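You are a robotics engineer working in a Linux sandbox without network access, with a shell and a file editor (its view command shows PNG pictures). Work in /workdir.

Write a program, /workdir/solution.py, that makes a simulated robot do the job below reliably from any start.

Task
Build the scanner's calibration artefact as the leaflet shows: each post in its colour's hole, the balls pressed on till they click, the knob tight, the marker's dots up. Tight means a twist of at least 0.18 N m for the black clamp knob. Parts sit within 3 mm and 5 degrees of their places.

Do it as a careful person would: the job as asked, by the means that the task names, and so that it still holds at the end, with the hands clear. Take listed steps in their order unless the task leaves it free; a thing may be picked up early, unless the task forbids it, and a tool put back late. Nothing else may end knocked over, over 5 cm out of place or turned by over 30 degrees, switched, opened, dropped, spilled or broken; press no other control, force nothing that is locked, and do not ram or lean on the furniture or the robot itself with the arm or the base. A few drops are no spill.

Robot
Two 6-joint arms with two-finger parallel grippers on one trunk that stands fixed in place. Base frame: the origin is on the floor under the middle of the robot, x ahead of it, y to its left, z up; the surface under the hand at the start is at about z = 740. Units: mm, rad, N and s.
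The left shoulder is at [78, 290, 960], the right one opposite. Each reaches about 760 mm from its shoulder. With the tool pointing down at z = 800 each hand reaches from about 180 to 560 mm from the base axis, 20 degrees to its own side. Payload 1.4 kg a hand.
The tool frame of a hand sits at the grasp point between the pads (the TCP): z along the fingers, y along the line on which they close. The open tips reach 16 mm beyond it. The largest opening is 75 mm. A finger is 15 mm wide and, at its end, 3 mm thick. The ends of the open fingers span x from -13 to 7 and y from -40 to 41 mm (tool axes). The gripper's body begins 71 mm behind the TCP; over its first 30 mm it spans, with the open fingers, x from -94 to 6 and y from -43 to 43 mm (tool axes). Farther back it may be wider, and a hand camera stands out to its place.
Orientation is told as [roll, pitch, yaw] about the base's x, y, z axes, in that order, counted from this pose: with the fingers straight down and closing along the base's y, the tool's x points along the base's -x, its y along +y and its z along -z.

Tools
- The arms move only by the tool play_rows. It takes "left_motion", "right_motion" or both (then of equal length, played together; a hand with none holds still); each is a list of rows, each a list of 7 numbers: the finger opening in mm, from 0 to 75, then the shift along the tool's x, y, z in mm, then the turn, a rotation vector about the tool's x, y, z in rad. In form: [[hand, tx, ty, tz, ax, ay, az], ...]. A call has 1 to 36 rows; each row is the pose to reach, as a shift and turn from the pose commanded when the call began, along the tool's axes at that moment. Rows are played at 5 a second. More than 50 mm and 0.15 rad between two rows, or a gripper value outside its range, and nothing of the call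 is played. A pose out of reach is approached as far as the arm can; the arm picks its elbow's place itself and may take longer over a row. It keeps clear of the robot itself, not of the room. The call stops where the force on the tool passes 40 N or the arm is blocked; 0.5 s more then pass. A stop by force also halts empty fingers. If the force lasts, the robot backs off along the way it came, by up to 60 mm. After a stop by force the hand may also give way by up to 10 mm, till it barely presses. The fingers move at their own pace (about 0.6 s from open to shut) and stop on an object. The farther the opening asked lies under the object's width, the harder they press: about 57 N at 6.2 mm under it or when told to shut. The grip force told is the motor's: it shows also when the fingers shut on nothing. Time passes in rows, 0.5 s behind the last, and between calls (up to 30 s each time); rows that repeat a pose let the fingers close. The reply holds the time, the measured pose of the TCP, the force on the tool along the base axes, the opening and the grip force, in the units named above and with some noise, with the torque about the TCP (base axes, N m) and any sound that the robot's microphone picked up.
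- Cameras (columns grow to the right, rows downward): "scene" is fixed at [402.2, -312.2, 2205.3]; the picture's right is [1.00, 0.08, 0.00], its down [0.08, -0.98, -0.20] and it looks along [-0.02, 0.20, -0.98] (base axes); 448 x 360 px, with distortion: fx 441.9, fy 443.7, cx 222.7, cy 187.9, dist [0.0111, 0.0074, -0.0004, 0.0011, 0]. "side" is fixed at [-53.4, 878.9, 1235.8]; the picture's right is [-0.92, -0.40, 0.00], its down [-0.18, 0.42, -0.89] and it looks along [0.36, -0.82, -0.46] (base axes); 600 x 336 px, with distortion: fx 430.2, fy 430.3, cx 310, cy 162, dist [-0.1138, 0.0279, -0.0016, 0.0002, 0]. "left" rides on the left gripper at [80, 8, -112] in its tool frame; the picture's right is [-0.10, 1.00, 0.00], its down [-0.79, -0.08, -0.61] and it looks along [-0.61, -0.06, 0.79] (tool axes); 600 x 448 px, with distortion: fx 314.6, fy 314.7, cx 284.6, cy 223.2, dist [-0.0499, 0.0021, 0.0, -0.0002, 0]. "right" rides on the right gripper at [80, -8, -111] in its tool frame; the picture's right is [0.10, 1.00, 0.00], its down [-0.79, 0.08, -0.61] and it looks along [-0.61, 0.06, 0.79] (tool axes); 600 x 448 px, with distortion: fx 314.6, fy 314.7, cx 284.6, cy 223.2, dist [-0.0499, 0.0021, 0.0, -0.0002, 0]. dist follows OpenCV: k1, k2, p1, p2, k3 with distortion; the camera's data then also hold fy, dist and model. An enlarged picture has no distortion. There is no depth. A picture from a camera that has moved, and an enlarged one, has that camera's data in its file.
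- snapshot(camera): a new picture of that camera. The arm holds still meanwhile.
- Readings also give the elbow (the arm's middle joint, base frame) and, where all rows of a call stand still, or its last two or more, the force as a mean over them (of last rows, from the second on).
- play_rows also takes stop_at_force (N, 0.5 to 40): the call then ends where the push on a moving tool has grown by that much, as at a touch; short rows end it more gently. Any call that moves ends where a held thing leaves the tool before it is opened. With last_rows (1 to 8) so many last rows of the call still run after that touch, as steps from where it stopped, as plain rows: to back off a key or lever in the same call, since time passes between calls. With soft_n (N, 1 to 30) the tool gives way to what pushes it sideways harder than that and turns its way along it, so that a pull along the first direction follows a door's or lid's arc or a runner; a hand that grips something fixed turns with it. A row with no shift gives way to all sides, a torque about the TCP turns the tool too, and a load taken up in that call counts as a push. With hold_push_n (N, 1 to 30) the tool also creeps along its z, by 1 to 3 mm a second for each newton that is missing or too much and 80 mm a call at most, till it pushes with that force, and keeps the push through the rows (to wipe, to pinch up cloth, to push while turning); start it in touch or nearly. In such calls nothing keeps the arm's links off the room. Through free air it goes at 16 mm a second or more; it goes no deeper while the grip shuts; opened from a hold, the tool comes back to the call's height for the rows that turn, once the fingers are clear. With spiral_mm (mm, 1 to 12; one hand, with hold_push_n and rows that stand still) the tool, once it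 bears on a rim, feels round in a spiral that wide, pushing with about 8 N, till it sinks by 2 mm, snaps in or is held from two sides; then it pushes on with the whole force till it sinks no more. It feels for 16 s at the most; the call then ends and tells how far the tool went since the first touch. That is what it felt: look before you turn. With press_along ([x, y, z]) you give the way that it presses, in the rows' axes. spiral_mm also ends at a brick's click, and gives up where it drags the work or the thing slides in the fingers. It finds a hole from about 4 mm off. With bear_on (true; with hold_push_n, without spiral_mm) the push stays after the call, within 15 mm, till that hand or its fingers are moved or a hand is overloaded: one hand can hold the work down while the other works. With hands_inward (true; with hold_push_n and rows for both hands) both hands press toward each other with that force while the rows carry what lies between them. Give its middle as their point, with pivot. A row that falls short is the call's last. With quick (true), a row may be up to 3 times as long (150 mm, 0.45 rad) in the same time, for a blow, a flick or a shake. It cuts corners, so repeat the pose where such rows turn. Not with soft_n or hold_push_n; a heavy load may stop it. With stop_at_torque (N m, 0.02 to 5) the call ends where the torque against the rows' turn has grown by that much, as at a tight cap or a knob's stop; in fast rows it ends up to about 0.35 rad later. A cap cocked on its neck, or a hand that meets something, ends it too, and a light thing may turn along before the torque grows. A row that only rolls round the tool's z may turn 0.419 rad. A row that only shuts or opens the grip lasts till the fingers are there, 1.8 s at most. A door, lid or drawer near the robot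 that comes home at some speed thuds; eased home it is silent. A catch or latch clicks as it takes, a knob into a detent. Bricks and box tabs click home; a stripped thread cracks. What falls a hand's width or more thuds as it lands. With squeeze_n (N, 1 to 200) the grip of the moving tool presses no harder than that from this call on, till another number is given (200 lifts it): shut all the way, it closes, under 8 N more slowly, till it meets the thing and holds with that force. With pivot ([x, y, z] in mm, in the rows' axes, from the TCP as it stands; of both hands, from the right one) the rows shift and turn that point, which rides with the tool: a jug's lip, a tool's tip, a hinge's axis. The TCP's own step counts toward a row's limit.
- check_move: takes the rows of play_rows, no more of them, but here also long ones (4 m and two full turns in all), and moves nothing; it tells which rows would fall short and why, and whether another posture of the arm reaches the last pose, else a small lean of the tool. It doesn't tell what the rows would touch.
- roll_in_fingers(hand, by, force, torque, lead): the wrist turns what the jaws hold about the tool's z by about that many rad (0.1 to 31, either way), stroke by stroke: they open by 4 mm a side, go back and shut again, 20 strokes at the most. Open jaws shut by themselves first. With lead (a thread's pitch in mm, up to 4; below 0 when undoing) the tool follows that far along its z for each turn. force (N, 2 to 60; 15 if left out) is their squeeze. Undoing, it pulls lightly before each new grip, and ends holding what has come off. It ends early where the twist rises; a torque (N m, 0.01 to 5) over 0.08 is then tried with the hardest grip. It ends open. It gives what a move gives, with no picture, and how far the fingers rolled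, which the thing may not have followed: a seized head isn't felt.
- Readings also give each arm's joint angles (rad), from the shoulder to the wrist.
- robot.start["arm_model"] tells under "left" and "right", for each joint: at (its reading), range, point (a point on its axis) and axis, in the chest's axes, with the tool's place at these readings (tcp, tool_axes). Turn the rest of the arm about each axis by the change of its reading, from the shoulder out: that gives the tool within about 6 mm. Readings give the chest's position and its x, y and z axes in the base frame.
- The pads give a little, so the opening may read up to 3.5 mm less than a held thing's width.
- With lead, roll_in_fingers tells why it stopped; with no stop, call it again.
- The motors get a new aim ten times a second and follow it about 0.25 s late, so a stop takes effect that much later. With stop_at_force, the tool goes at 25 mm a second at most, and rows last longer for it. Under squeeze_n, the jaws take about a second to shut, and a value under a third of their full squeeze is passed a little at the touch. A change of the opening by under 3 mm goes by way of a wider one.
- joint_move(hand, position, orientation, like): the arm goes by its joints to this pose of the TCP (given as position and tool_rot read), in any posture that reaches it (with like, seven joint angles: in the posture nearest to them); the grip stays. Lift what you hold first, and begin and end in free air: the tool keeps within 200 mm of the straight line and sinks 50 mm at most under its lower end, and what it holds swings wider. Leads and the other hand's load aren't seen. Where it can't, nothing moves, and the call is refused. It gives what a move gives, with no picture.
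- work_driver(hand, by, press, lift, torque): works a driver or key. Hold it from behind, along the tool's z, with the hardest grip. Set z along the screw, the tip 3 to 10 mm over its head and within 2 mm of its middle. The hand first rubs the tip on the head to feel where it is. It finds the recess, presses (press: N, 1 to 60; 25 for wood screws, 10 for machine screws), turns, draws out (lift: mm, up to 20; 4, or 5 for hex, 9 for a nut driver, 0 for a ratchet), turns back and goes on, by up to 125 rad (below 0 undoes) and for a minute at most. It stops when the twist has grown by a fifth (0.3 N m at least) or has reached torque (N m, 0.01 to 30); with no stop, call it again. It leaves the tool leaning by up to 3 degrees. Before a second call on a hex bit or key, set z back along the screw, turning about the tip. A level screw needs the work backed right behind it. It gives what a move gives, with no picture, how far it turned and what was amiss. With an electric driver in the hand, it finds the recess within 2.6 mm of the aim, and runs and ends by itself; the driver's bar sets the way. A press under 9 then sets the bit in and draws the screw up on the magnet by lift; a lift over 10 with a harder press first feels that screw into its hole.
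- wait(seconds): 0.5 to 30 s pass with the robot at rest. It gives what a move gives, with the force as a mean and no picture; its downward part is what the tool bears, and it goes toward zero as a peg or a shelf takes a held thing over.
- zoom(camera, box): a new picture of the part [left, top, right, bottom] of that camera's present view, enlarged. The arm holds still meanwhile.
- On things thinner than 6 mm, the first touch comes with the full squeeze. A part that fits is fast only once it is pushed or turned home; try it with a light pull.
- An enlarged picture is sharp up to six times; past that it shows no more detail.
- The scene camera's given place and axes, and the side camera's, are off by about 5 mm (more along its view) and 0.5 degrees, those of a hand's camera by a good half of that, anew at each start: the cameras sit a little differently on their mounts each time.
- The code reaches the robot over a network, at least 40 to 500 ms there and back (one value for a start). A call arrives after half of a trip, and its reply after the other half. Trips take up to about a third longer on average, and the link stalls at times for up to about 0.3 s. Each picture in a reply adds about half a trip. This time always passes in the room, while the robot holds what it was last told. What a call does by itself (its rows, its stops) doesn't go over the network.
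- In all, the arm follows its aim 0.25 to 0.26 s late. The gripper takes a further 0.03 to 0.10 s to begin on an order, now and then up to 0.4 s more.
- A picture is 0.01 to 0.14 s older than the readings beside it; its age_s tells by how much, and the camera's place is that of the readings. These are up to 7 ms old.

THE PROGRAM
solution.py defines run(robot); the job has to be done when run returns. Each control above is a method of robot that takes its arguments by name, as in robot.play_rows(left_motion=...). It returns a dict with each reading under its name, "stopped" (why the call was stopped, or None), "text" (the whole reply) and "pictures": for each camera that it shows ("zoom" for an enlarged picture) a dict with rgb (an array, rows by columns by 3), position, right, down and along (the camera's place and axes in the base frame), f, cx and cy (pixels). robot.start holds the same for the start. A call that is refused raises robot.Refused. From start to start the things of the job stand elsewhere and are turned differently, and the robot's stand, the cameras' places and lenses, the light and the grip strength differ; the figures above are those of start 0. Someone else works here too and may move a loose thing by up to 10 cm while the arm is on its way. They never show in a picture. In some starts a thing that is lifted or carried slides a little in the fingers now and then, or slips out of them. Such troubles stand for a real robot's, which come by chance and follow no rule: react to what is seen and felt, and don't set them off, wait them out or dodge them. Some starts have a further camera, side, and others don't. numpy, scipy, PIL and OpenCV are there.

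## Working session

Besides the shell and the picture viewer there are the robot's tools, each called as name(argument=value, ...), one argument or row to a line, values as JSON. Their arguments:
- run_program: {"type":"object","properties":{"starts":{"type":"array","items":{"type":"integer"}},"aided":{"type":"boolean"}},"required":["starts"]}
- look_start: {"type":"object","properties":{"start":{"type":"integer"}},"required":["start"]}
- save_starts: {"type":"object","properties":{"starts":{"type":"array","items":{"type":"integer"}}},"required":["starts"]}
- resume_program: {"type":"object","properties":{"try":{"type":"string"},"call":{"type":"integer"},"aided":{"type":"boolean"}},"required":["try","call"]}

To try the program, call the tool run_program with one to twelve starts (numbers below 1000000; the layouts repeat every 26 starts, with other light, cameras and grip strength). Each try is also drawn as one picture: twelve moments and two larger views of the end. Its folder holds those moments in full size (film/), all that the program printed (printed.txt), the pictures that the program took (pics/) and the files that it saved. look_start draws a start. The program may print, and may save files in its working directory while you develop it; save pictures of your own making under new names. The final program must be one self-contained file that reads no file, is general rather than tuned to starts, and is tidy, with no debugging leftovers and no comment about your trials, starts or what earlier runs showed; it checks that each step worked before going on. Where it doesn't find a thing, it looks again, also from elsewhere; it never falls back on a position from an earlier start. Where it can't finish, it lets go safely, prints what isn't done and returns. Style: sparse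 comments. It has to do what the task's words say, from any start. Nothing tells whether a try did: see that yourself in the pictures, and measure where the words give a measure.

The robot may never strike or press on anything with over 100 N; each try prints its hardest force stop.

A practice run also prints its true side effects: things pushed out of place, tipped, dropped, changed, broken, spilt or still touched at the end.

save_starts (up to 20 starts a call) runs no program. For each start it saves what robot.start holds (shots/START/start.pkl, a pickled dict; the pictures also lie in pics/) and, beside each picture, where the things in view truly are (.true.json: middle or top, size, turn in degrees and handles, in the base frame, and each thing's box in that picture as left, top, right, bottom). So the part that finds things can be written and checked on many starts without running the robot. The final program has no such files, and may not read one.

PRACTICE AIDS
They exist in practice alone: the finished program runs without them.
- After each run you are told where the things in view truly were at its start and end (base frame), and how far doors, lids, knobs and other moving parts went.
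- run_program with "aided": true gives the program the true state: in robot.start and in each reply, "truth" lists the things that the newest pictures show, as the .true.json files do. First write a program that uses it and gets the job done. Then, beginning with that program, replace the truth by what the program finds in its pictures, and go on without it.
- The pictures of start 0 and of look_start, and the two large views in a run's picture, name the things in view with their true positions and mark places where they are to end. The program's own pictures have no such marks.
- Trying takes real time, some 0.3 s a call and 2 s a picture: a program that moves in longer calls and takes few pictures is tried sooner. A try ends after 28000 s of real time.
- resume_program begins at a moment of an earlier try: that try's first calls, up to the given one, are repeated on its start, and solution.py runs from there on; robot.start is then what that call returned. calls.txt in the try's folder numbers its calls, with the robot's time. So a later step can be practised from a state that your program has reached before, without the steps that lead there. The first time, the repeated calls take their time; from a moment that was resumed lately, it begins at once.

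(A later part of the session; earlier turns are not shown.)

View /workdir/v/a.png

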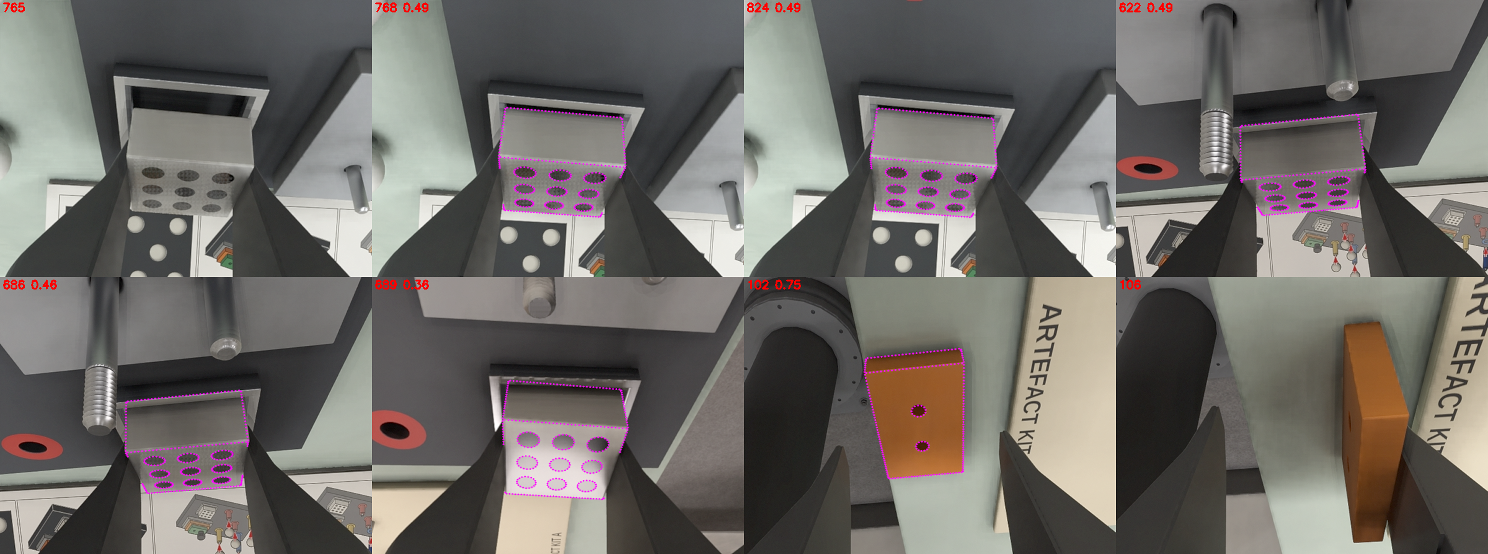

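```bash
cd /workdir && wc -l src/*.py && cat lib.txt build.sh
```

```text
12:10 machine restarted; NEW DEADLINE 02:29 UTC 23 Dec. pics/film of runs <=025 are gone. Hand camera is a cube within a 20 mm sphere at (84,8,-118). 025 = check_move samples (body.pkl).
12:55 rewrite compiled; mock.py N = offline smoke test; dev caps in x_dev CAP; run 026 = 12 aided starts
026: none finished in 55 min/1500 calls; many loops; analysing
   159 src/a_geom.py
    44 src/b_arm0.py
    36 src/c_cam.py
   152 src/d_shape.py
    38 src/e1.py
    19 src/e10.py
    30 src/e11.py
    54 src/e12.py
    49 src/e13.py
    16 src/e14.py
    22 src/e15.py
    17 src/e16.py
    12 src/e17.py
    36 src/e18.py
    24 src/e19.py
    25 src/e2.py
    25 src/e20.py
    40 src/e21.py
    26 src/e22.py
    35 src/e3.py
    31 src/e4.py
    25 src/e5.py
    85 src/e6.py
    20 src/e7.py
    21 src/e8.py
    21 src/e9.py
   106 src/e_kit.py
   193 src/f_fit.py
   213 src/g_arm.py
   150 src/h_world.py
   173 src/i_find.py
   201 src/j_plan.py
   695 src/k_job.py
   104 src/x_dev.py
    20 src/z_run.py
  2917 total
a_geom.py c_cam.py d_shape.py e_kit.py f_fit.py g_arm.py h_world.py i_find.py j_plan.py k_job.py x_dev.py
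#!/bin/sh
cd /workdir/src; cat "$@" > ../solution.py; cd ..; python3 -m py_compile solution.py
```

```bash
cd /workdir && cat src/a_geom.py src/g_arm.py
```

```text
import collections
import functools
import itertools
import re

import cv2
import numpy as np
from scipy import ndimage, optimize
from scipy.spatial import ConvexHull
from scipy.spatial.transform import Rotation

HANDS = ("left", "right")
UP = np.array([0.0, 0.0, 1.0])
DOWN = np.diag([-1.0, 1.0, -1.0])


def unit(v):
    v = np.asarray(v, float)
    return v / np.maximum(np.linalg.norm(v, axis=-1, keepdims=True), 1e-12)


def norm(v):
    return float(np.linalg.norm(v))


def wrap(a, period=2 * np.pi):
    return (a + period / 2) % period - period / 2


def turn(v):
    return cv2.Rodrigues(np.asarray(v, float))[0]


def turn_of(R):
    return Rotation.from_matrix(R[:3, :3]).as_rotvec()


def about(axis, a):
    """The rotation by an angle, or by each of several, about the x, y or z axis."""
    R, i, j = np.zeros(np.shape(a) + (3, 3)), (axis + 1) % 3, (axis + 2) % 3
    R[..., axis, axis] = 1
    R[..., i, i] = R[..., j, j] = np.cos(a)
    R[..., j, i], R[..., i, j] = np.sin(a), -np.sin(a)
    return R


rx, ry, rz = (functools.partial(about, axis) for axis in range(3))


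def pose(p=(0, 0, 0), R=np.eye(3)):
    T = np.zeros(np.broadcast_shapes(np.shape(p)[:-1], R.shape[:-2]) + (4, 4))
    T[..., :3, :3], T[..., :3, 3], T[..., 3, 3] = R, p, 1
    return T


def inv(T):
    return pose(-T[:3, :3].T @ T[:3, 3], T[:3, :3].T)


def apply(T, P):
    if T.ndim > 2:
        return P @ T[:, :3, :3].transpose(0, 2, 1) + T[:, None, :3, 3]
    return np.asarray(P, float) @ T[:3, :3].T + T[:3, 3]


def shifted(T, d):
    return pose(T[..., :3, 3] + d, T[..., :3, :3])


def twist(x):
    return pose(x[:3], turn(x[3:6]))


def gap(A, B):
    """Shift and turn from A to B, along A's axes."""
    D = inv(A) @ B
    return np.r_[D[:3, 3], turn_of(D)]


def between(A, B, t):
    return A @ twist(gap(A, B) * t)


def swing(a, b):
    """The least rotation that takes direction a to b."""
    a, b = unit(a), unit(b)
    c = np.cross(a, b)
    if norm(c) < 1e-9:
        return np.eye(3) if a @ b > 0 else turn(np.pi * unit(np.cross(a, [0.6, 0.8, 0.1])))
    return turn(unit(c) * np.arctan2(norm(c), a @ b))


def angle(a, b):
    return float(np.arccos(np.clip(unit(a) @ unit(b), -1, 1)))


def heading(T):
    return float(np.arctan2(T[1, 0], T[0, 0]))


def tool_axes(yaw, lean=0.0, side=0.0):
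    """Fingers down, leaning forward by lean about their closing line."""
    return rz(yaw) @ ry(-lean) @ rx(side) @ DOWN


# Arm: yaw, three pitch joints, a sideways joint and a roll.

SIDE = {"left": 1.0, "right": -1.0}
UPPER, FORE, FORE_BEND, WRIST = 264.0, 252.24, 0.2402, 74.0
WRIST_IN_TOOL = np.array([-44.0, 0.0, -166.3])
Q_LOW = np.array([-2.583, -1.536, 0.36, -1.536, 0.035, -2.059])
Q_HIGH = np.array([3.019, 2.059, 3.054, 1.536, 3.107, 2.059])


def arm_frames(hand, q):
    """Points and axes of the six joints, and the tool's pose."""
    s, q = SIDE[hand], np.transpose(q)
    R = rz(-s * q[0])
    foot = np.broadcast_to([60.0, 300.0 * s, 960.0], R.shape[:-1])
    shoulder = foot + 20 * R[..., 0]
    elbow = shoulder + R @ ry(q[1]) @ [0, 0, UPPER]
    knuckle = elbow + R @ ry(q[1] + q[2] - FORE_BEND) @ [0, 0, FORE]
    R4 = R @ ry(q[1] + q[2] + q[3] - np.pi)
    wrist = knuckle - WRIST * R4[..., 2]
    R5 = R4 @ rx(s * (q[4] - np.pi / 2))
    tool = R5 @ rz(s * q[5]) @ DOWN
    points = np.array([foot, shoulder, elbow, knuckle, wrist, wrist])
    axes = np.array([-s * R[..., 2], R[..., 1], R[..., 1], R[..., 1], s * R4[..., 0], s * R5[..., 2]])
    return points, axes, pose(wrist - tool @ WRIST_IN_TOOL, tool)


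def fk(hand, q):
    return arm_frames(hand, q)[2]


def ik(hand, T, offset=0.0):
    """Joint readings for one pose or a stack of poses, and their margin to the joints' ends."""
    s = SIDE[hand]
    R = T[..., :3, :3]
    w = T[..., :3, 3] + R @ WRIST_IN_TOOL - [60.0, 300.0 * s, 960.0]
    yaw = np.arctan2(w[..., 1], w[..., 0])
    c, n = np.cos(yaw)[..., None], np.sin(yaw)[..., None]
    M = R @ DOWN
    row0, row1 = c * M[..., 0, :] + n * M[..., 1, :], c * M[..., 1, :] - n * M[..., 0, :]
    pitch = np.arctan2(row0[..., 2], M[..., 2, 2])
    side = -np.arcsin(np.clip(row1[..., 2], -1, 1))
    roll = np.arctan2(row1[..., 0], row1[..., 1])
    dr = np.hypot(w[..., 0], w[..., 1]) + WRIST * np.sin(pitch) - 20
    dz = w[..., 2] + WRIST * np.cos(pitch)
    cosine = (dr ** 2 + dz ** 2 - UPPER ** 2 - FORE ** 2) / (2 * UPPER * FORE)
    full = np.arccos(np.clip(cosine, -1, 1))
    bend = np.maximum(full, 0.25)
    q1 = np.arctan2(dr, dz) - np.arctan2(FORE * np.sin(bend), UPPER + FORE * np.cos(bend))
    q2 = bend + FORE_BEND
    q = np.stack([-s * yaw, q1, q2, pitch + np.pi - q1 - q2, s * side + np.pi / 2, s * roll], -1) - offset
    room = np.minimum(q - Q_LOW, Q_HIGH - q)
    bend = np.minimum(full, q[..., 2] - FORE_BEND)
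    room[..., 2] = np.minimum((bend - 0.3) / 2 - np.maximum(cosine - 1, 0), room[..., 2])
    return q, room.min(-1)


# Moving an arm whose joints are soft and stick, and whose readings are off by a constant angle each.

STICK = np.radians([0.5, 1.5, 1.1, 0.9, 0.75, 0.85])
DROOP = np.radians([0.0, -0.27, 0.0, 0.0, 0.0, 0.0])
PLAY = np.radians([0.2, 0.08, 0.0, 0.08, 0.1, 0.08])
SETTLED = np.radians([0.3, 99.0, 0.6, 0.7, 0.6, 0.6])
STIFFNESS = np.array([80e3, 80e3, 80e3, 10e3, 10e3, 10e3])
PARK = np.array([-1.55, -0.25, 2.0, np.pi - 1.75, np.pi / 2, 0.0])


class Trouble(Exception):
    """A step went wrong and has to be taken again."""


class Lost(Trouble):
    """A thing is not where it was last seen."""


def read_pose(reply, hand):
    R = Rotation.from_euler("xyz", reply[hand + "_tool_rot"]).as_matrix() @ DOWN
    return pose(reply[hand + "_position"], R)


class Arm:
    def __init__(self, robot, hand):
        self.robot, self.hand = robot, hand
        self.offset, self.shift, self.mount = np.zeros(6), np.zeros(3), nominal_mount(hand)
        self.clicked, self.barred = False, []
        self.take(robot.start)
        self.aim, self.grip, self.slack = self.q.copy(), 75.0, np.zeros(6)
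        self.lag = {way: DROOP + way * STICK for way in (-1, 1)}

    def listen(self, reply):
        self.clicked |= bool(re.search("heard:.*(snap|click)", reply.get("text", "")))

    def take(self, reply):
        self.reply = reply
        self.listen(reply)
        self.q = ik(self.hand, read_pose(reply, self.hand))[0]
        self.width = reply[self.hand + "_grip_width"]

    def at(self, q):
        return shifted(fk(self.hand, q + self.offset), self.shift)

    @property
    def T(self):
        return self.at(self.q + self.slack)

    @property
    def parked(self):
        return np.abs(self.q - PARK).max() < 0.15

    def reach(self, T):
        return ik(self.hand, shifted(T, -self.shift), self.offset)

    def solve(self, T):
        """The readings for the nearest pose within reach."""
        return np.clip(self.reach(T)[0], Q_LOW + 0.04, Q_HIGH - 0.04)

    def jacobian(self, point):
        points, axes, _ = arm_frames(self.hand, self.q + self.offset)
        return np.vstack([np.cross(axes, point - self.shift - points).T, axes.T])

    def rows(self, path):
        start = fk(self.hand, self.aim)
        return [[float(self.grip), *map(float, gap(start, fk(self.hand, q)))] for q in path]

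    def pace(self, path, step=45.0, spin=0.14):
        """The path with rows put in wherever it would go too fast."""
        paced, last = [], self.aim
        for q in path:
            q = np.clip(q, Q_LOW + 0.02, Q_HIGH - 0.02)
            for n in range(1, 200):
                part = np.linspace(last, q, n + 1)
                poses = [fk(self.hand, p) for p in part]
                d = np.array([gap(a, b) for a, b in zip(poses, poses[1:])])
                if np.linalg.norm(d[:, :3], axis=1).max() < step and np.linalg.norm(d[:, 3:], axis=1).max() < spin:
                    break
            paced += list(part[1:])
            last = q
        return paced

    def play(self, path, grip=None, **options):
        self.grip = self.grip if grip is None else grip
        path = self.pace(path)
        motor, link = self.q, self.q + self.slack
        for q in path:
            motor = np.clip(motor, q - DROOP - STICK, q - DROOP + STICK)
            link = np.clip(link, motor - PLAY, motor + PLAY)
        self.slack = link - motor
        for i in range(0, len(path), 36):
            part = path[i:i + 36]
            self.take(self.robot.play_rows(**{self.hand + "_motion": self.rows(part)}, **options))
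            self.aim = np.array(part[-1])
            if self.reply["stopped"]:
                self.aim = self.q.copy()
                return self.reply["stopped"]
            if "out of reach" in self.reply["text"]:
                note("SHORT", np.degrees(self.q), body_room(self.hand, np.array(part), round(self.grip)).min())  # dev
                self.barred.append(self.at(path[-1]))
                self.regain()
                raise Trouble("the arm fell short")

    def regain(self):
        """After a row that fell short the commanded pose is unknown: rise, then go by the joints."""
        rise = self.T[:3, :3].T @ [15, 0, 45]
        rows = [[float(self.grip), *(rise * k).tolist(), 0, 0, 0] for k in (0.3, 0.6, 1, 1)]
        self.take(self.robot.play_rows(**{self.hand + "_motion": rows}))
        self.sync()

    def sync(self):
        self.aim = self.q + DROOP
        q = np.clip(self.aim, Q_LOW + 0.05, Q_HIGH - 0.05)
        T = fk(self.hand, q)
        rot = Rotation.from_matrix(T[:3, :3] @ DOWN).as_euler("xyz")
        self.take(self.robot.joint_move(hand=self.hand, position=T[:3, 3].tolist(), orientation=rot.tolist(),
                                        like=np.insert(q, 2, 0.0).tolist()))
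        self.aim = np.array(q)

    def line(self, A, B, step):
        d = gap(A, B)
        n = max(1, int(np.ceil(max(norm(d[:3]), 300 * norm(d[3:])) / step)))
        return [self.solve(between(A, B, (i + 1) / n)) for i in range(n)]

    def lead(self, path):
        """Commands that make the sticking joints follow a path from where they are."""
        commands, at, lag = [], self.q.copy(), DROOP
        for q in path:
            moves = np.abs(q - at) > 0.2 * STICK
            lag = np.where(moves, np.where(q > at, self.lag[1], self.lag[-1]), lag)
            at = np.where(moves, q, at)
            commands.append(at + lag)
        return commands

    def glide(self, T, step=8.0, **options):
        line = [q - self.slack for q in self.line(self.T, T, step)]
        path = self.lead(line)
        return self.play([self.q + 0.8 * (path[0] - line[0])] + path + path[-1:], **options)

    def trim(self, dq):
        """Move single joints a little: each backs off, then comes at its goal from one side; q1 from above."""
        way = np.sign(dq)
        way[1] = abs(way[1])
        goal = self.q + self.slack + dq + np.where(way, way * PLAY, -self.slack)
        last = goal + np.where(way > 0, self.lag[1], np.where(way < 0, self.lag[-1], DROOP))
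        self.play([last - k * way * STICK for k in (3, 3, 2, 1, 0, 0)])
        for side, lag in self.lag.items():
            lag += 0.25 * (way == side) * np.clip(goal - self.q, -0.6 * STICK, 0.6 * STICK)

    def push(self, point, force, shake=1.0, roll=0.8):
        """Press straight down on point; the wrist shakes so that friction takes no side force."""
        q = self.q + DROOP - force / 0.88 * self.jacobian(point)[2] / STIFFNESS
        wrist = shake * STICK * [0, 0, 0, 1, 1, roll]
        beats = [q + k * wrist * [1, 1, 1, a, b, b] for k in (1.7, 1.4, 1.1) for a, b in ((1, 1), (-1, 1), (-1, -1), (1, -1))]
        return self.play([(self.aim + q) / 2, q] + (beats if shake else []) + [q, q])

    def relax(self):
        return self.play([self.q + DROOP] * 2)

    def squeeze(self, grip, **options):
        return self.play([self.aim], grip, **options)

    def settle(self, q):
        """Bring each joint but q1 near its angle."""
        for _ in range(4):
            dq = q - self.q - self.slack
            dq *= np.abs(dq) > SETTLED
            if not dq.any():
                break
            self.trim(dq)

    def correction(self, point, goal, yaw=None, sink=True):
        """Turns of the wrist, and with sink of q1, that take a point of the tool to goal and its yaw to yaw's."""
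        p = apply(self.T, point)
        J = self.jacobian(p)
        rows = [0, 1] + [2] * sink + [5] * (yaw is not None)
        joints = [3, 4] + [1] * sink + [5] * (yaw is not None)
        error = np.r_[goal - p, 0, 0, 0 if yaw is None else turn_of(yaw @ inv(self.T))[2]]
        dq = np.zeros(6)
        dq[joints] = np.linalg.solve(J[np.ix_(rows, joints)], error[rows])
        return dq, np.abs(dq) * np.r_[np.linalg.norm(J[:3, :5], axis=0), 60]

    def nudge(self, point, goal, yaw=None, sink=True, within=0.4):
        """Trim the wrist till its share of the correction is small. Tells whether anything had to move."""
        for n in range(9):
            dq, size = self.correction(point, goal, yaw, sink)
            dq *= (size > within * (1 + n / 8)) & (np.arange(6) > 2)
            if not dq.any():
                break
            self.trim(dq)
        return n > 0

    def dip(self, point, depth):
        """Lower a point of the tool by depth with q1 alone, or raise it."""
        way, first = int(np.sign(depth) or 1), self.q + DROOP
        dq = depth / abs(self.jacobian(apply(self.T, point))[2, 1])
        return self.play([first + np.eye(6)[1] * (0.8 * way * STICK if k == 0 else self.lag[way] - DROOP + k * dq)
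                          for k in (0, 0.25, 0.5, 0.75, 1, 1)])

    def close_in(self, T, turned):
        """Bring the open fingers to T without any backing off, and to its yaw if turned. Tells how far off they stay."""
        for n in range(5):
            dq, size = self.correction((0, 0, 0), T[:3, 3], T if turned else None, sink=False)
            if n < 3 and (abs(self.at(self.q + self.slack + dq)[2, 3] - T[2, 3]) > 2.2 or size.max() > 8):
                self.glide(T)
            elif size.max() > 1.4:
                path = self.lead([self.q + k * dq * (size > 1) for k in (0.5, 1, 1)])
                self.play(path)
            else:
                break
        return norm(self.T[:3, 3] - T[:3, 3])
```

```bash
cd /workdir && cat src/k_job.py | sed -n 1,360p
```

```text
class Step:
    """A part's place on the base, the height over it at which the part first engages, and the pushes that seat it."""

    def __init__(self, kind, place, entry, forces, mate=None):
        self.kind, self.T, self.entry, self.forces = kind, pose(place), entry, forces
        self.mate = np.array([*(mate or place[:2]), place[2]])

    def goal(self, B, T):
        """The pose in its place on a base at B that is nearest to a part's pose T."""
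        S = B @ self.T
        if is_round(self.kind):
            return pose(S[:3, 3], swing(T[:3, 2], S[:3, 2]) @ T[:3, :3])
        return max(S @ symmetries(self.kind), key=lambda C: C[:3, 0] @ T[:3, 0])

    def engaged(self, goal, T):
        d = gap(goal, T)
        return norm(d[:2]) < 6 and d[2] < self.entry - 3.5 and norm(d[3:]) < 0.25

    def holds(self, goal, T, camera):
        """Whether a part seen at T sits at its goal; a camera judges distance less well than direction."""
        middle = SHAPES[self.kind].middle
        d, sight = apply(T, middle) - apply(goal, middle), unit(apply(T, middle) - camera[:3, 3])
        across, along, tilt = TOLERANCES[family(self.kind)]
        return norm(np.cross(d, sight)) < across and abs(d @ sight) < along and norm(gap(goal, T)[3:]) < tilt


STEPS = ([Step(colour + " block", (62, 40, i * THICK), STUD_TOP - i * THICK, [5], STUD) for i, colour in enumerate(BLOCKS)] +
         [Step("knob", (*STUD, 3 * THICK), STUD_TOP - 3 * THICK, [4]), Step("marker", (*FRAME, 0), 7, [6])] +
         [Step(colour + " post", (*at, -SPIGOT), SPIGOT, [6, 14]) for colour, at in HOLES] +
         [Step("ball", (*at, POSTS[colour] - SPIGOT - TIP), TIP, [6, 10, 14, 17]) for colour, at in HOLES])
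TOLERANCES = {"block": (2.2, 4.5, 0.06), "marker": (2.6, 4.5, 0.07), "knob": (2.6, 8, 9), "post": (2.4, 8, 0.13), "ball": (5, 9, 9)}
ENOUGH = {"block": 0.44, "marker": 0.35, "knob": 0.25, "post": 0.35, "ball": 0.35}
TIGHT = 0.35
MISSES = [np.zeros(3)] * 3 + [rz(2.4 * k) @ [0.8 + 0.15 * k, 0, 0] for k in range(7)]


def longest(flags):
    """The indices of the longest run of true flags."""
    labels, count = ndimage.label(np.asarray(flags, bool))
    return max((np.flatnonzero(labels == k + 1) for k in range(count)), key=len, default=np.zeros(0, int))


def outward(arm, point):
    return np.arctan2(point[1] - 300 * SIDE[arm.hand], point[0] - 60)


def squared(kind, H):
    """A part's pose in the tool's axes once the pads have centred it and set it straight."""
    middle, R = SHAPES[kind].middle, H[:3, :3]
    if not is_round(kind):
        side = R[:, np.abs(R[1]).argmax()]
        R = swing(side, side * [0, 1, 0]) @ R
    elif kind != "ball":
        R = swing(R[:, 2], R[:, 2] * [1, 0, 1]) @ R
    return pose(apply(H, middle) * [1, 0, 1] - R @ middle, R)


class Job:
    def __init__(self, robot):
        self.robot = robot
        self.arms = [Arm(robot, hand) for hand in HANDS]
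        self.eyes = {arm: Eye(robot, arm) for arm in self.arms}
        self.base, self.fixed, self.loose, self.built, self.ghosts = None, [], [], [], []
        self.held, self.holder, self.H, self.source, self.placed = None, None, None, None, None
        self.plain, self.depth = 0.0, collections.defaultdict(float)

    def assembly(self, steps=None):
        """The base with what is built on it, or with the parts of these steps."""
        thing = Thing("base", self.base.T)
        thing.shape = Shape(thing.shape.solids + [solid.moved(step.T[:3, 3]) for step in steps or self.built
                                                  for solid in SHAPES[step.kind].solids])
        return thing

    def things(self, but=None, steps=None):
        return self.fixed + [self.assembly(steps)] + [t for t in self.loose if t is not but and t is not self.held]

    # Survey and calibration

    def overview(self):
        """A sharp picture of the table from the scene camera."""
        whole = View(self.robot.snapshot(camera="scene")["pictures"]["scene"])
        table = np.array(list(itertools.product(np.arange(150, 750, 15), np.arange(-660, 650, 15), [750])))
        uv = whole.pixel(apply(inv(whole.T), table))
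        uv = uv[whole.inside(uv)]
        size = whole.size * whole.f[0] / (whole.T[2, 3] - TABLE_Z)
        counts = np.ceil((np.ptp(uv, axis=0) - 4) / (size - 4)).astype(int)
        tiles = []
        for corner in itertools.product(*map(np.linspace, uv.min(0), uv.max(0) - size, counts)):
            if ((uv >= np.add(corner, 2)) & (uv <= corner + size - 2)).all(1).any():
                corners = [int(v) for v in (*corner, *(corner + size + 1))]
                tiles.append(View(self.robot.zoom(camera="scene", box=corners)["pictures"]["zoom"]))
        return Picture(stitch(whole, tiles), colour_cast(whole.rgb))

    def survey(self):
        picture = self.overview()
        self.fixed, self.loose = [], [t for t in (self.held, self.placed) if t]
        for kind in ("leaflet", "beige tray", "blue tray"):
            self.fixed.append(find(picture, kind, 1, self.fixed)[0][1])
        self.base = find(picture, "base", 1, self.fixed)[0][1]
        wanted = collections.Counter(step.kind for step in STEPS if step not in self.built)
        for kind, count in (wanted - collections.Counter(t.kind for t in self.loose)).items():
            self.loose += [thing for score, thing in self.likeliest(picture, kind, count) if score > (0.16 if kind == "blue post" else 0.27)]

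    def search(self, kind):
        """Look for a part with every camera that can see the table, and take the likeliest find."""
        self.park()
        found = self.likeliest(self.overview(), kind, 1)
        for arm, yaw, (far, lean) in itertools.product(self.arms, (0.5, -0.45), ((240, 0.0), (390, 0.35))):
            yaw *= SIDE[arm.hand]
            self.travel(arm, pose([60, 300 * SIDE[arm.hand], 1010] + rz(yaw) @ [far, 0, 0], tool_axes(yaw, lean)), land=False)
            hand = Thing(kind, arm.T)
            hand.shape = hand_shape(round(arm.width))
            found += self.likeliest(self.eyes[arm].picture(), kind, 1, [hand])
            if any(score > 0.45 for score, _ in found):
                break
        self.loose.append(max(found, key=lambda f: f[0])[1])

    def likeliest(self, picture, kind, count, hiding=()):
        """Parts of a kind in a picture, with their scores; those that a hand has looked for in vain score less."""
        rests = RESTS[family(kind)][:1 if kind == "ball" else None]
        found = []
        for score, thing in find(picture, kind, count, [*self.things(), *hiding], rests):
            misses = sum(t.kind == kind and norm(t.middle - thing.middle) < 14 for t in self.ghosts)
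            found.append((score * 0.6 ** misses, thing))
        found.sort(key=lambda f: -f[0])
        note("found", kind, [(round(s, 2), t.middle.round().tolist(), round(t.T[2, 2])) for s, t in found[:count + 1]])  # dev
        return found[:count]

    def calibrate(self, arm):
        eye, middle = self.eyes[arm], self.base.T[:3, 3]
        for yaw, lean in ((0, 0.15), (0.9, 0.35), (-0.9, 0.35)):
            self.travel(arm, pose(middle, tool_axes(outward(arm, middle) + yaw, lean)) @ pose([45, 0, -150]), land=False)
            picture, base = eye.picture(), self.assembly()
            fit = wide_fit(picture, base.shape, inv(picture.T) @ base.T, eye.hiding(), 45,
                           np.radians([-8, -4, 0, 4, 8]), (0.94, 1, 1.06))
            note("calibrate", arm.hand, fit.support)  # dev
            if fit.support > 0.5:
                eye.learn(fit.T, base.T, [0.7] * 3 + [0.003] * 3)
        note("offsets", np.degrees(arm.offset), arm.shift)  # dev
        return len(eye.sightings) > 1

    # Moving

    def travel(self, arm, T, land=True):
        """Go to a pose, rising over whatever is in the way. The other arm parks first."""
        self.park(but=arm)
        if arm.parked:
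            self.move(arm, arm.at(np.r_[min(arm.solve(T)[0], 0), PARK[1:]]), False)
        self.move(arm, T, land)

    def park(self, but=None):
        for arm in self.arms:
            if arm is not but and not arm.parked:
                self.move(arm, arm.at(np.r_[min(arm.q[0], 0), PARK[1:]]), False)
                self.move(arm, arm.at(PARK), False)

    def move(self, arm, T, land):
        relief, goal, width = Relief(self.things()), arm.solve(T), round(max(arm.grip, arm.width))
        points, room = hand_points(width)
        if self.held and self.holder is arm:
            load = apply(self.H, self.held.shape.skin)
            points, room = np.vstack([points, load]), np.r_[room, np.zeros(len(load))]
        count = 2 + int(np.abs((goal - arm.q) * [550, 450, 300, 250, 250, 250]).max() / 36)
        poses = arm.at(np.linspace(arm.q, goal, count))
        rise = (22 + room - relief.clearance(apply(poses, points), 3)).max(1).clip(0)
        over = shifted(poses, ndimage.maximum_filter1d(rise, 5)[:, None] * UP)
        path = arm.line(poses[0], over[0], 25)
        for S in over:
            away = arm.solve(shifted(S, np.arange(0, 121, 10)[:, None] * (rz(outward(arm, S[:3, 3])) @ [1, 0, 0.7])))
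            path.append(away[np.argmax(body_room(arm.hand, away, width) > 6)])
        stopped = arm.play(path + path[-1:] * 2)
        if land and not stopped and norm(arm.T[:3, 3] - T[:3, 3]) > 9:
            stopped = arm.glide(T, 14)
        if stopped:
            raise Trouble(stopped)

    # Looking

    def near(self, part):
        return [t for t in self.things(part) if norm(t.middle - part.middle) < t.shape.reach + 160]

    def views(self, arm, part, R):
        """Take the hand to poses from which it sees a part: first with its axes about R, then from other sides."""
        relief, count, lean = Relief(self.things()), 0, lean_of(R)
        leans = np.clip(lean, -0.2, 0.45) + np.array([0, 0.15, 0.3, -0.2, 0.45, 0.6])
        for yaw in (0, 0.9, -0.9, 0.5, -0.5, 1.5, -1.5, 0.25, -0.25):
            poses = pose(part.middle + 15 * UP, rz(yaw) @ R @ ry(lean - leans)) @ pose([15, 0, -50])
            able = np.isfinite(stance_cost(arm, relief, poses, round(arm.grip), care=0.5))
            if count < 3 and (able.any() or not yaw):
                self.travel(arm, poses[able.argmax() if able.any() else np.abs(leans - lean).argmin()], land=False)
                count += 1
                yield count

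    def sight(self, arm, part, search, tilt=0.02):
        """A fit of a part to a new picture."""
        eye = self.eyes[arm]
        picture = eye.picture(part.middle, 2 * (part.shape.reach + search) + 12)
        others, middle = eye.hiding(self.near(part)), pose(part.middle)

        def attempt(T):
            for reach in (search, 0):
                sigma = doubt(T, search / 2, min(search / 4, 5), tilt, 0.1)
                fit = Fit([picture], part.shape, inv(eye.T) @ T, sigma, others, reach)
                T = eye.T @ fit.T
            return fit

        fit = attempt(part.T)
        if tilt > 0.05 and fit.support < ENOUGH[family(part.kind)] + 0.15:
            starts = [middle @ pose(R=turn(v)) @ inv(middle) @ part.T for v in 0.14 * np.vstack([np.eye(3), -np.eye(3)])]
            fit = max([fit] + [attempt(T) for T in starts], key=lambda f: f.support)
        T = eye.T @ fit.T  # dev
        note("sight", part.kind, fit.support, T[:3, 3] - part.T[:3, 3], np.degrees(turn_of(T @ inv(part.T))))  # dev
        return fit

    def spot(self, arm, part, R):
        """Measure a loose part from above it. Tells whether it lies as was thought."""
        eye, before, middle = self.eyes[arm], part.T, pose(part.shape.middle)
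        steady = part.kind == "ball" or is_round(part.kind) and before[2, 2] > 0.99
        for _ in self.views(arm, part, R):
            fit = self.sight(arm, part, 22, 0.012 if steady else 0.1)
            if fit.support > ENOUGH[family(part.kind)]:
                break
        else:
            self.ghosts.append(Thing(part.kind, before))
            raise Lost(f"the {part.kind} is not where it was")
        if norm((eye.T @ fit.T @ middle - before @ middle)[:3, 3]) < 16:
            eye.learn(fit.T @ middle, before @ middle, [3, 3, 2, 9, 9, 9])
        part.T = eye.T @ fit.T
        if part.kind == "ball" and not part.inspected:
            self.find_collar(arm, part)
        part.inspected = True
        d = gap(before @ middle, part.T @ middle)
        return norm(d[:3]) < 8 and norm(d[3:5 if is_round(part.kind) else 6]) < 0.08

    def find_collar(self, arm, part):
        """Look at a ball from several sides. It stands on its collar unless that shows elsewhere."""
        votes = np.zeros(len(WAYS))
        for _ in self.views(arm, part, tool_axes(outward(arm, part.middle), 0.35)):
            fit = self.sight(arm, part, 8, 0.012)
            ways = WAYS @ self.eyes[arm].T[:3, :3]
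            if fit.support > ENOUGH["ball"]:
                votes += edge_votes(fit, ways) + colour_votes(fit, ways)
            note("collar", votes.max(), WAYS[votes.argmax()], [t for t in tru("ball") if norm(t[0] - part.middle) < 30])  # dev
        part.T = pointed(part.T, WAYS[votes.argmax()] if votes.max() > 22 else -UP)

    def check_hold(self):
        if self.held and abs(self.holder.width - part_width(self.held.kind)) > 5:
            kind, self.held = self.held.kind, None
            raise Lost(f"the {kind} has slipped out")

    def sight_held(self, slack, picture=None, seated=False, spin=0.0):
        """Measure the held part's pose in the fingers; slack is how far it may have slid, spin how far turned."""
        self.check_hold()
        arm, part, eye = self.holder, self.held, self.eyes[self.holder]
        picture = picture or eye.picture(apply(arm.T @ self.H, part.shape.middle), 2 * part.shape.reach + 30)
        R, others = np.kron(np.eye(2), self.H[:3, :3]), eye.hiding([self.assembly()] * seated)
        # The fit misjudges the part's distance by depth, which is learnt from touches.
        error = -self.depth[family(part.kind)] * unit(apply(self.H, part.shape.middle) - arm.mount[:3, 3])

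        def attempt(H, slack):
            sigma = np.r_[slack, 0.5, slack, np.maximum([slack / 200, slack / 40, slack / 200], spin)]
            return Fit([picture], part.shape, inv(arm.mount) @ H, R.T @ np.diag(sigma ** 2) @ R, others, slack)

        fit, needed = attempt(shifted(self.H, error), slack), ENOUGH[family(part.kind)]
        if not seated and fit.support < max(0.8 * self.plain, needed):
            wide = max((attempt(arm.mount @ attempt(pose(R=ry(a)) @ self.H, 10).T, 3) for a in np.radians(np.arange(-30, 31, 10))),
                       key=lambda f: f.support)
            fit = wide if wide.support > max(1.2 * fit.support, 0.9 * needed) else fit
        H = shifted(arm.mount @ fit.T, -error)
        note("held", fit.support, gap(self.H, H) * [1, 1, 1, 57, 57, 57])  # dev
        self.H, part.T = H, arm.T @ H
        self.plain = self.plain if seated else fit.support

    def sight_base(self, arm, at, others, pictures=()):
        """The base's pose as this hand sees it, measured around a point of it. The arm's calibration may change."""
        eye, base = self.eyes[arm], self.assembly()
        pictures, others = [eye.picture(), *pictures], eye.hiding(others)
        base.shape.middle = at
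        fit = Fit(pictures, base.shape, inv(eye.T) @ base.T, [3] * 3 + [0.012] * 3, others, 8)
        if fit.support < 0.45:
            wide = wide_fit(pictures[0], base.shape, inv(eye.T) @ base.T, others, 45, np.radians([-8, -4, 0, 4, 8]), [1])
            wide = Fit(pictures, base.shape, wide.T, [3] * 3 + [0.012] * 3, others)
            fit = wide if wide.support > fit.support + 0.03 else fit
        B = eye.T @ fit.T
        note("base", fit.support, gap(base.T, B) * [1, 1, 1, 57, 57, 57])  # dev
        if fit.support < 0.36:
            raise Lost("the base is not where it was")
        if norm(apply(B, at) - apply(base.T, at)) > 12 or abs(wrap(heading(B) - heading(base.T))) > 0.06:
            self.base.T = pose([*B[:2, 3], base.T[2, 3]], rz(heading(B)))
        else:
            eye.learn(fit.T, base.T, [1.0] * 3 + [0.004] * 3)
        return eye.T @ fit.T

    def sight_placed(self, arm, step, part, tilt):
        """A part that stands free at its place: whether it is seen, its pose, and its goal."""
        fit = self.sight(arm, part, 5, tilt)
        B = self.sight_base(arm, step.mate, [part])
        T = self.eyes[arm].T @ fit.T
        note("PLACED", fit.support, gap(step.goal(B, T), T) * [1, 1, 1, 57, 57, 57])  # dev
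        return fit.support > 0.7 * ENOUGH[family(part.kind)], T, step.goal(B, T)

    # Choosing

    def plan(self, step, parts, enough, **options):
        """The cheapest first move for any of these parts, with less to spare only where nothing else goes."""
        for care, rests in itertools.product((1.0, 0.5, 0.0, -0.6), (False, True)):
            moves = []
            for part in parts:
                relief = Relief(self.things(part))
                spots = free_spots(part.kind, self.things(), relief) if rests else []
                moves.append(plan(self.arms, relief, part, self.base.T @ step.T, spots, enough, care, **options))
            move = min(moves, key=lambda m: m.cost)
            if move.cost < (np.inf if rests else enough):
                break
        note("plan", step.kind, care, move.cost, move.arm and move.arm.hand, move.target is None, move.arm and (move.part.middle.round(), round(57 * lean_of(move.part.T @ move.grip))))  # dev
        return move if move.arm else None

    def make_way(self, step):
        """A move that takes a later part out from where this step's part would shut it in, if there is one."""
        for part in self.loose:
            last = max((s for s in STEPS if s.kind == part.kind), key=STEPS.index)
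            if last is not step and not part.set_aside and norm(part.middle - self.base.T[:3, 3]) < 300:
                now, then = (Rest(self.arms, Relief(self.things(part, steps)), part.kind, part.T, 1.0).cost.min()
                             for steps in (self.built, self.built + [step]))
                if then > now + 5:
                    later = Relief(self.things(part, STEPS[:STEPS.index(last)]))
                    move = self.plan(last, [part], 10, direct=False, later=later)
                    if move:
                        return move
        return None

    def choose(self, step, enough):
        """The next move; where there is none, the parts get a closer look, and a lying ball is just carried clear."""
        if not any(part.kind == step.kind for part in self.loose):
            self.search(step.kind)
        parts = [part for part in self.loose if part.kind == step.kind]
        move = self.make_way(step) or self.plan(step, parts, enough)
        for part in parts:
            if not move and not part.inspected:
                arm = self.arms[int(part.middle[1] < 0)]
                self.spot(arm, part, tool_axes(outward(arm, part.middle), 0.3))
                move = self.plan(step, [part], enough)
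            if not move and part.kind == "ball":
                part.T = pointed(part.T, -UP)
                move = self.plan(step, [part], enough, direct=False)
        if not move:
            raise Lost(f"no grip takes the {step.kind} to its place")
        return move

    def stance(self, poses, lean=0.25, care=0.3):
        """The best of these poses for the part as it is held, or None."""
        kind = self.held.kind
        poses = (np.reshape(poses, (-1, 1, 4, 4)) @ symmetries(kind)).reshape(-1, 4, 4)
        cost = stance_cost(self.holder, Relief(self.things()), poses @ inv(self.H), opening(kind, care), lean, care)
        return poses[cost.argmin()] if np.isfinite(cost).any() else None

    # Handling
```

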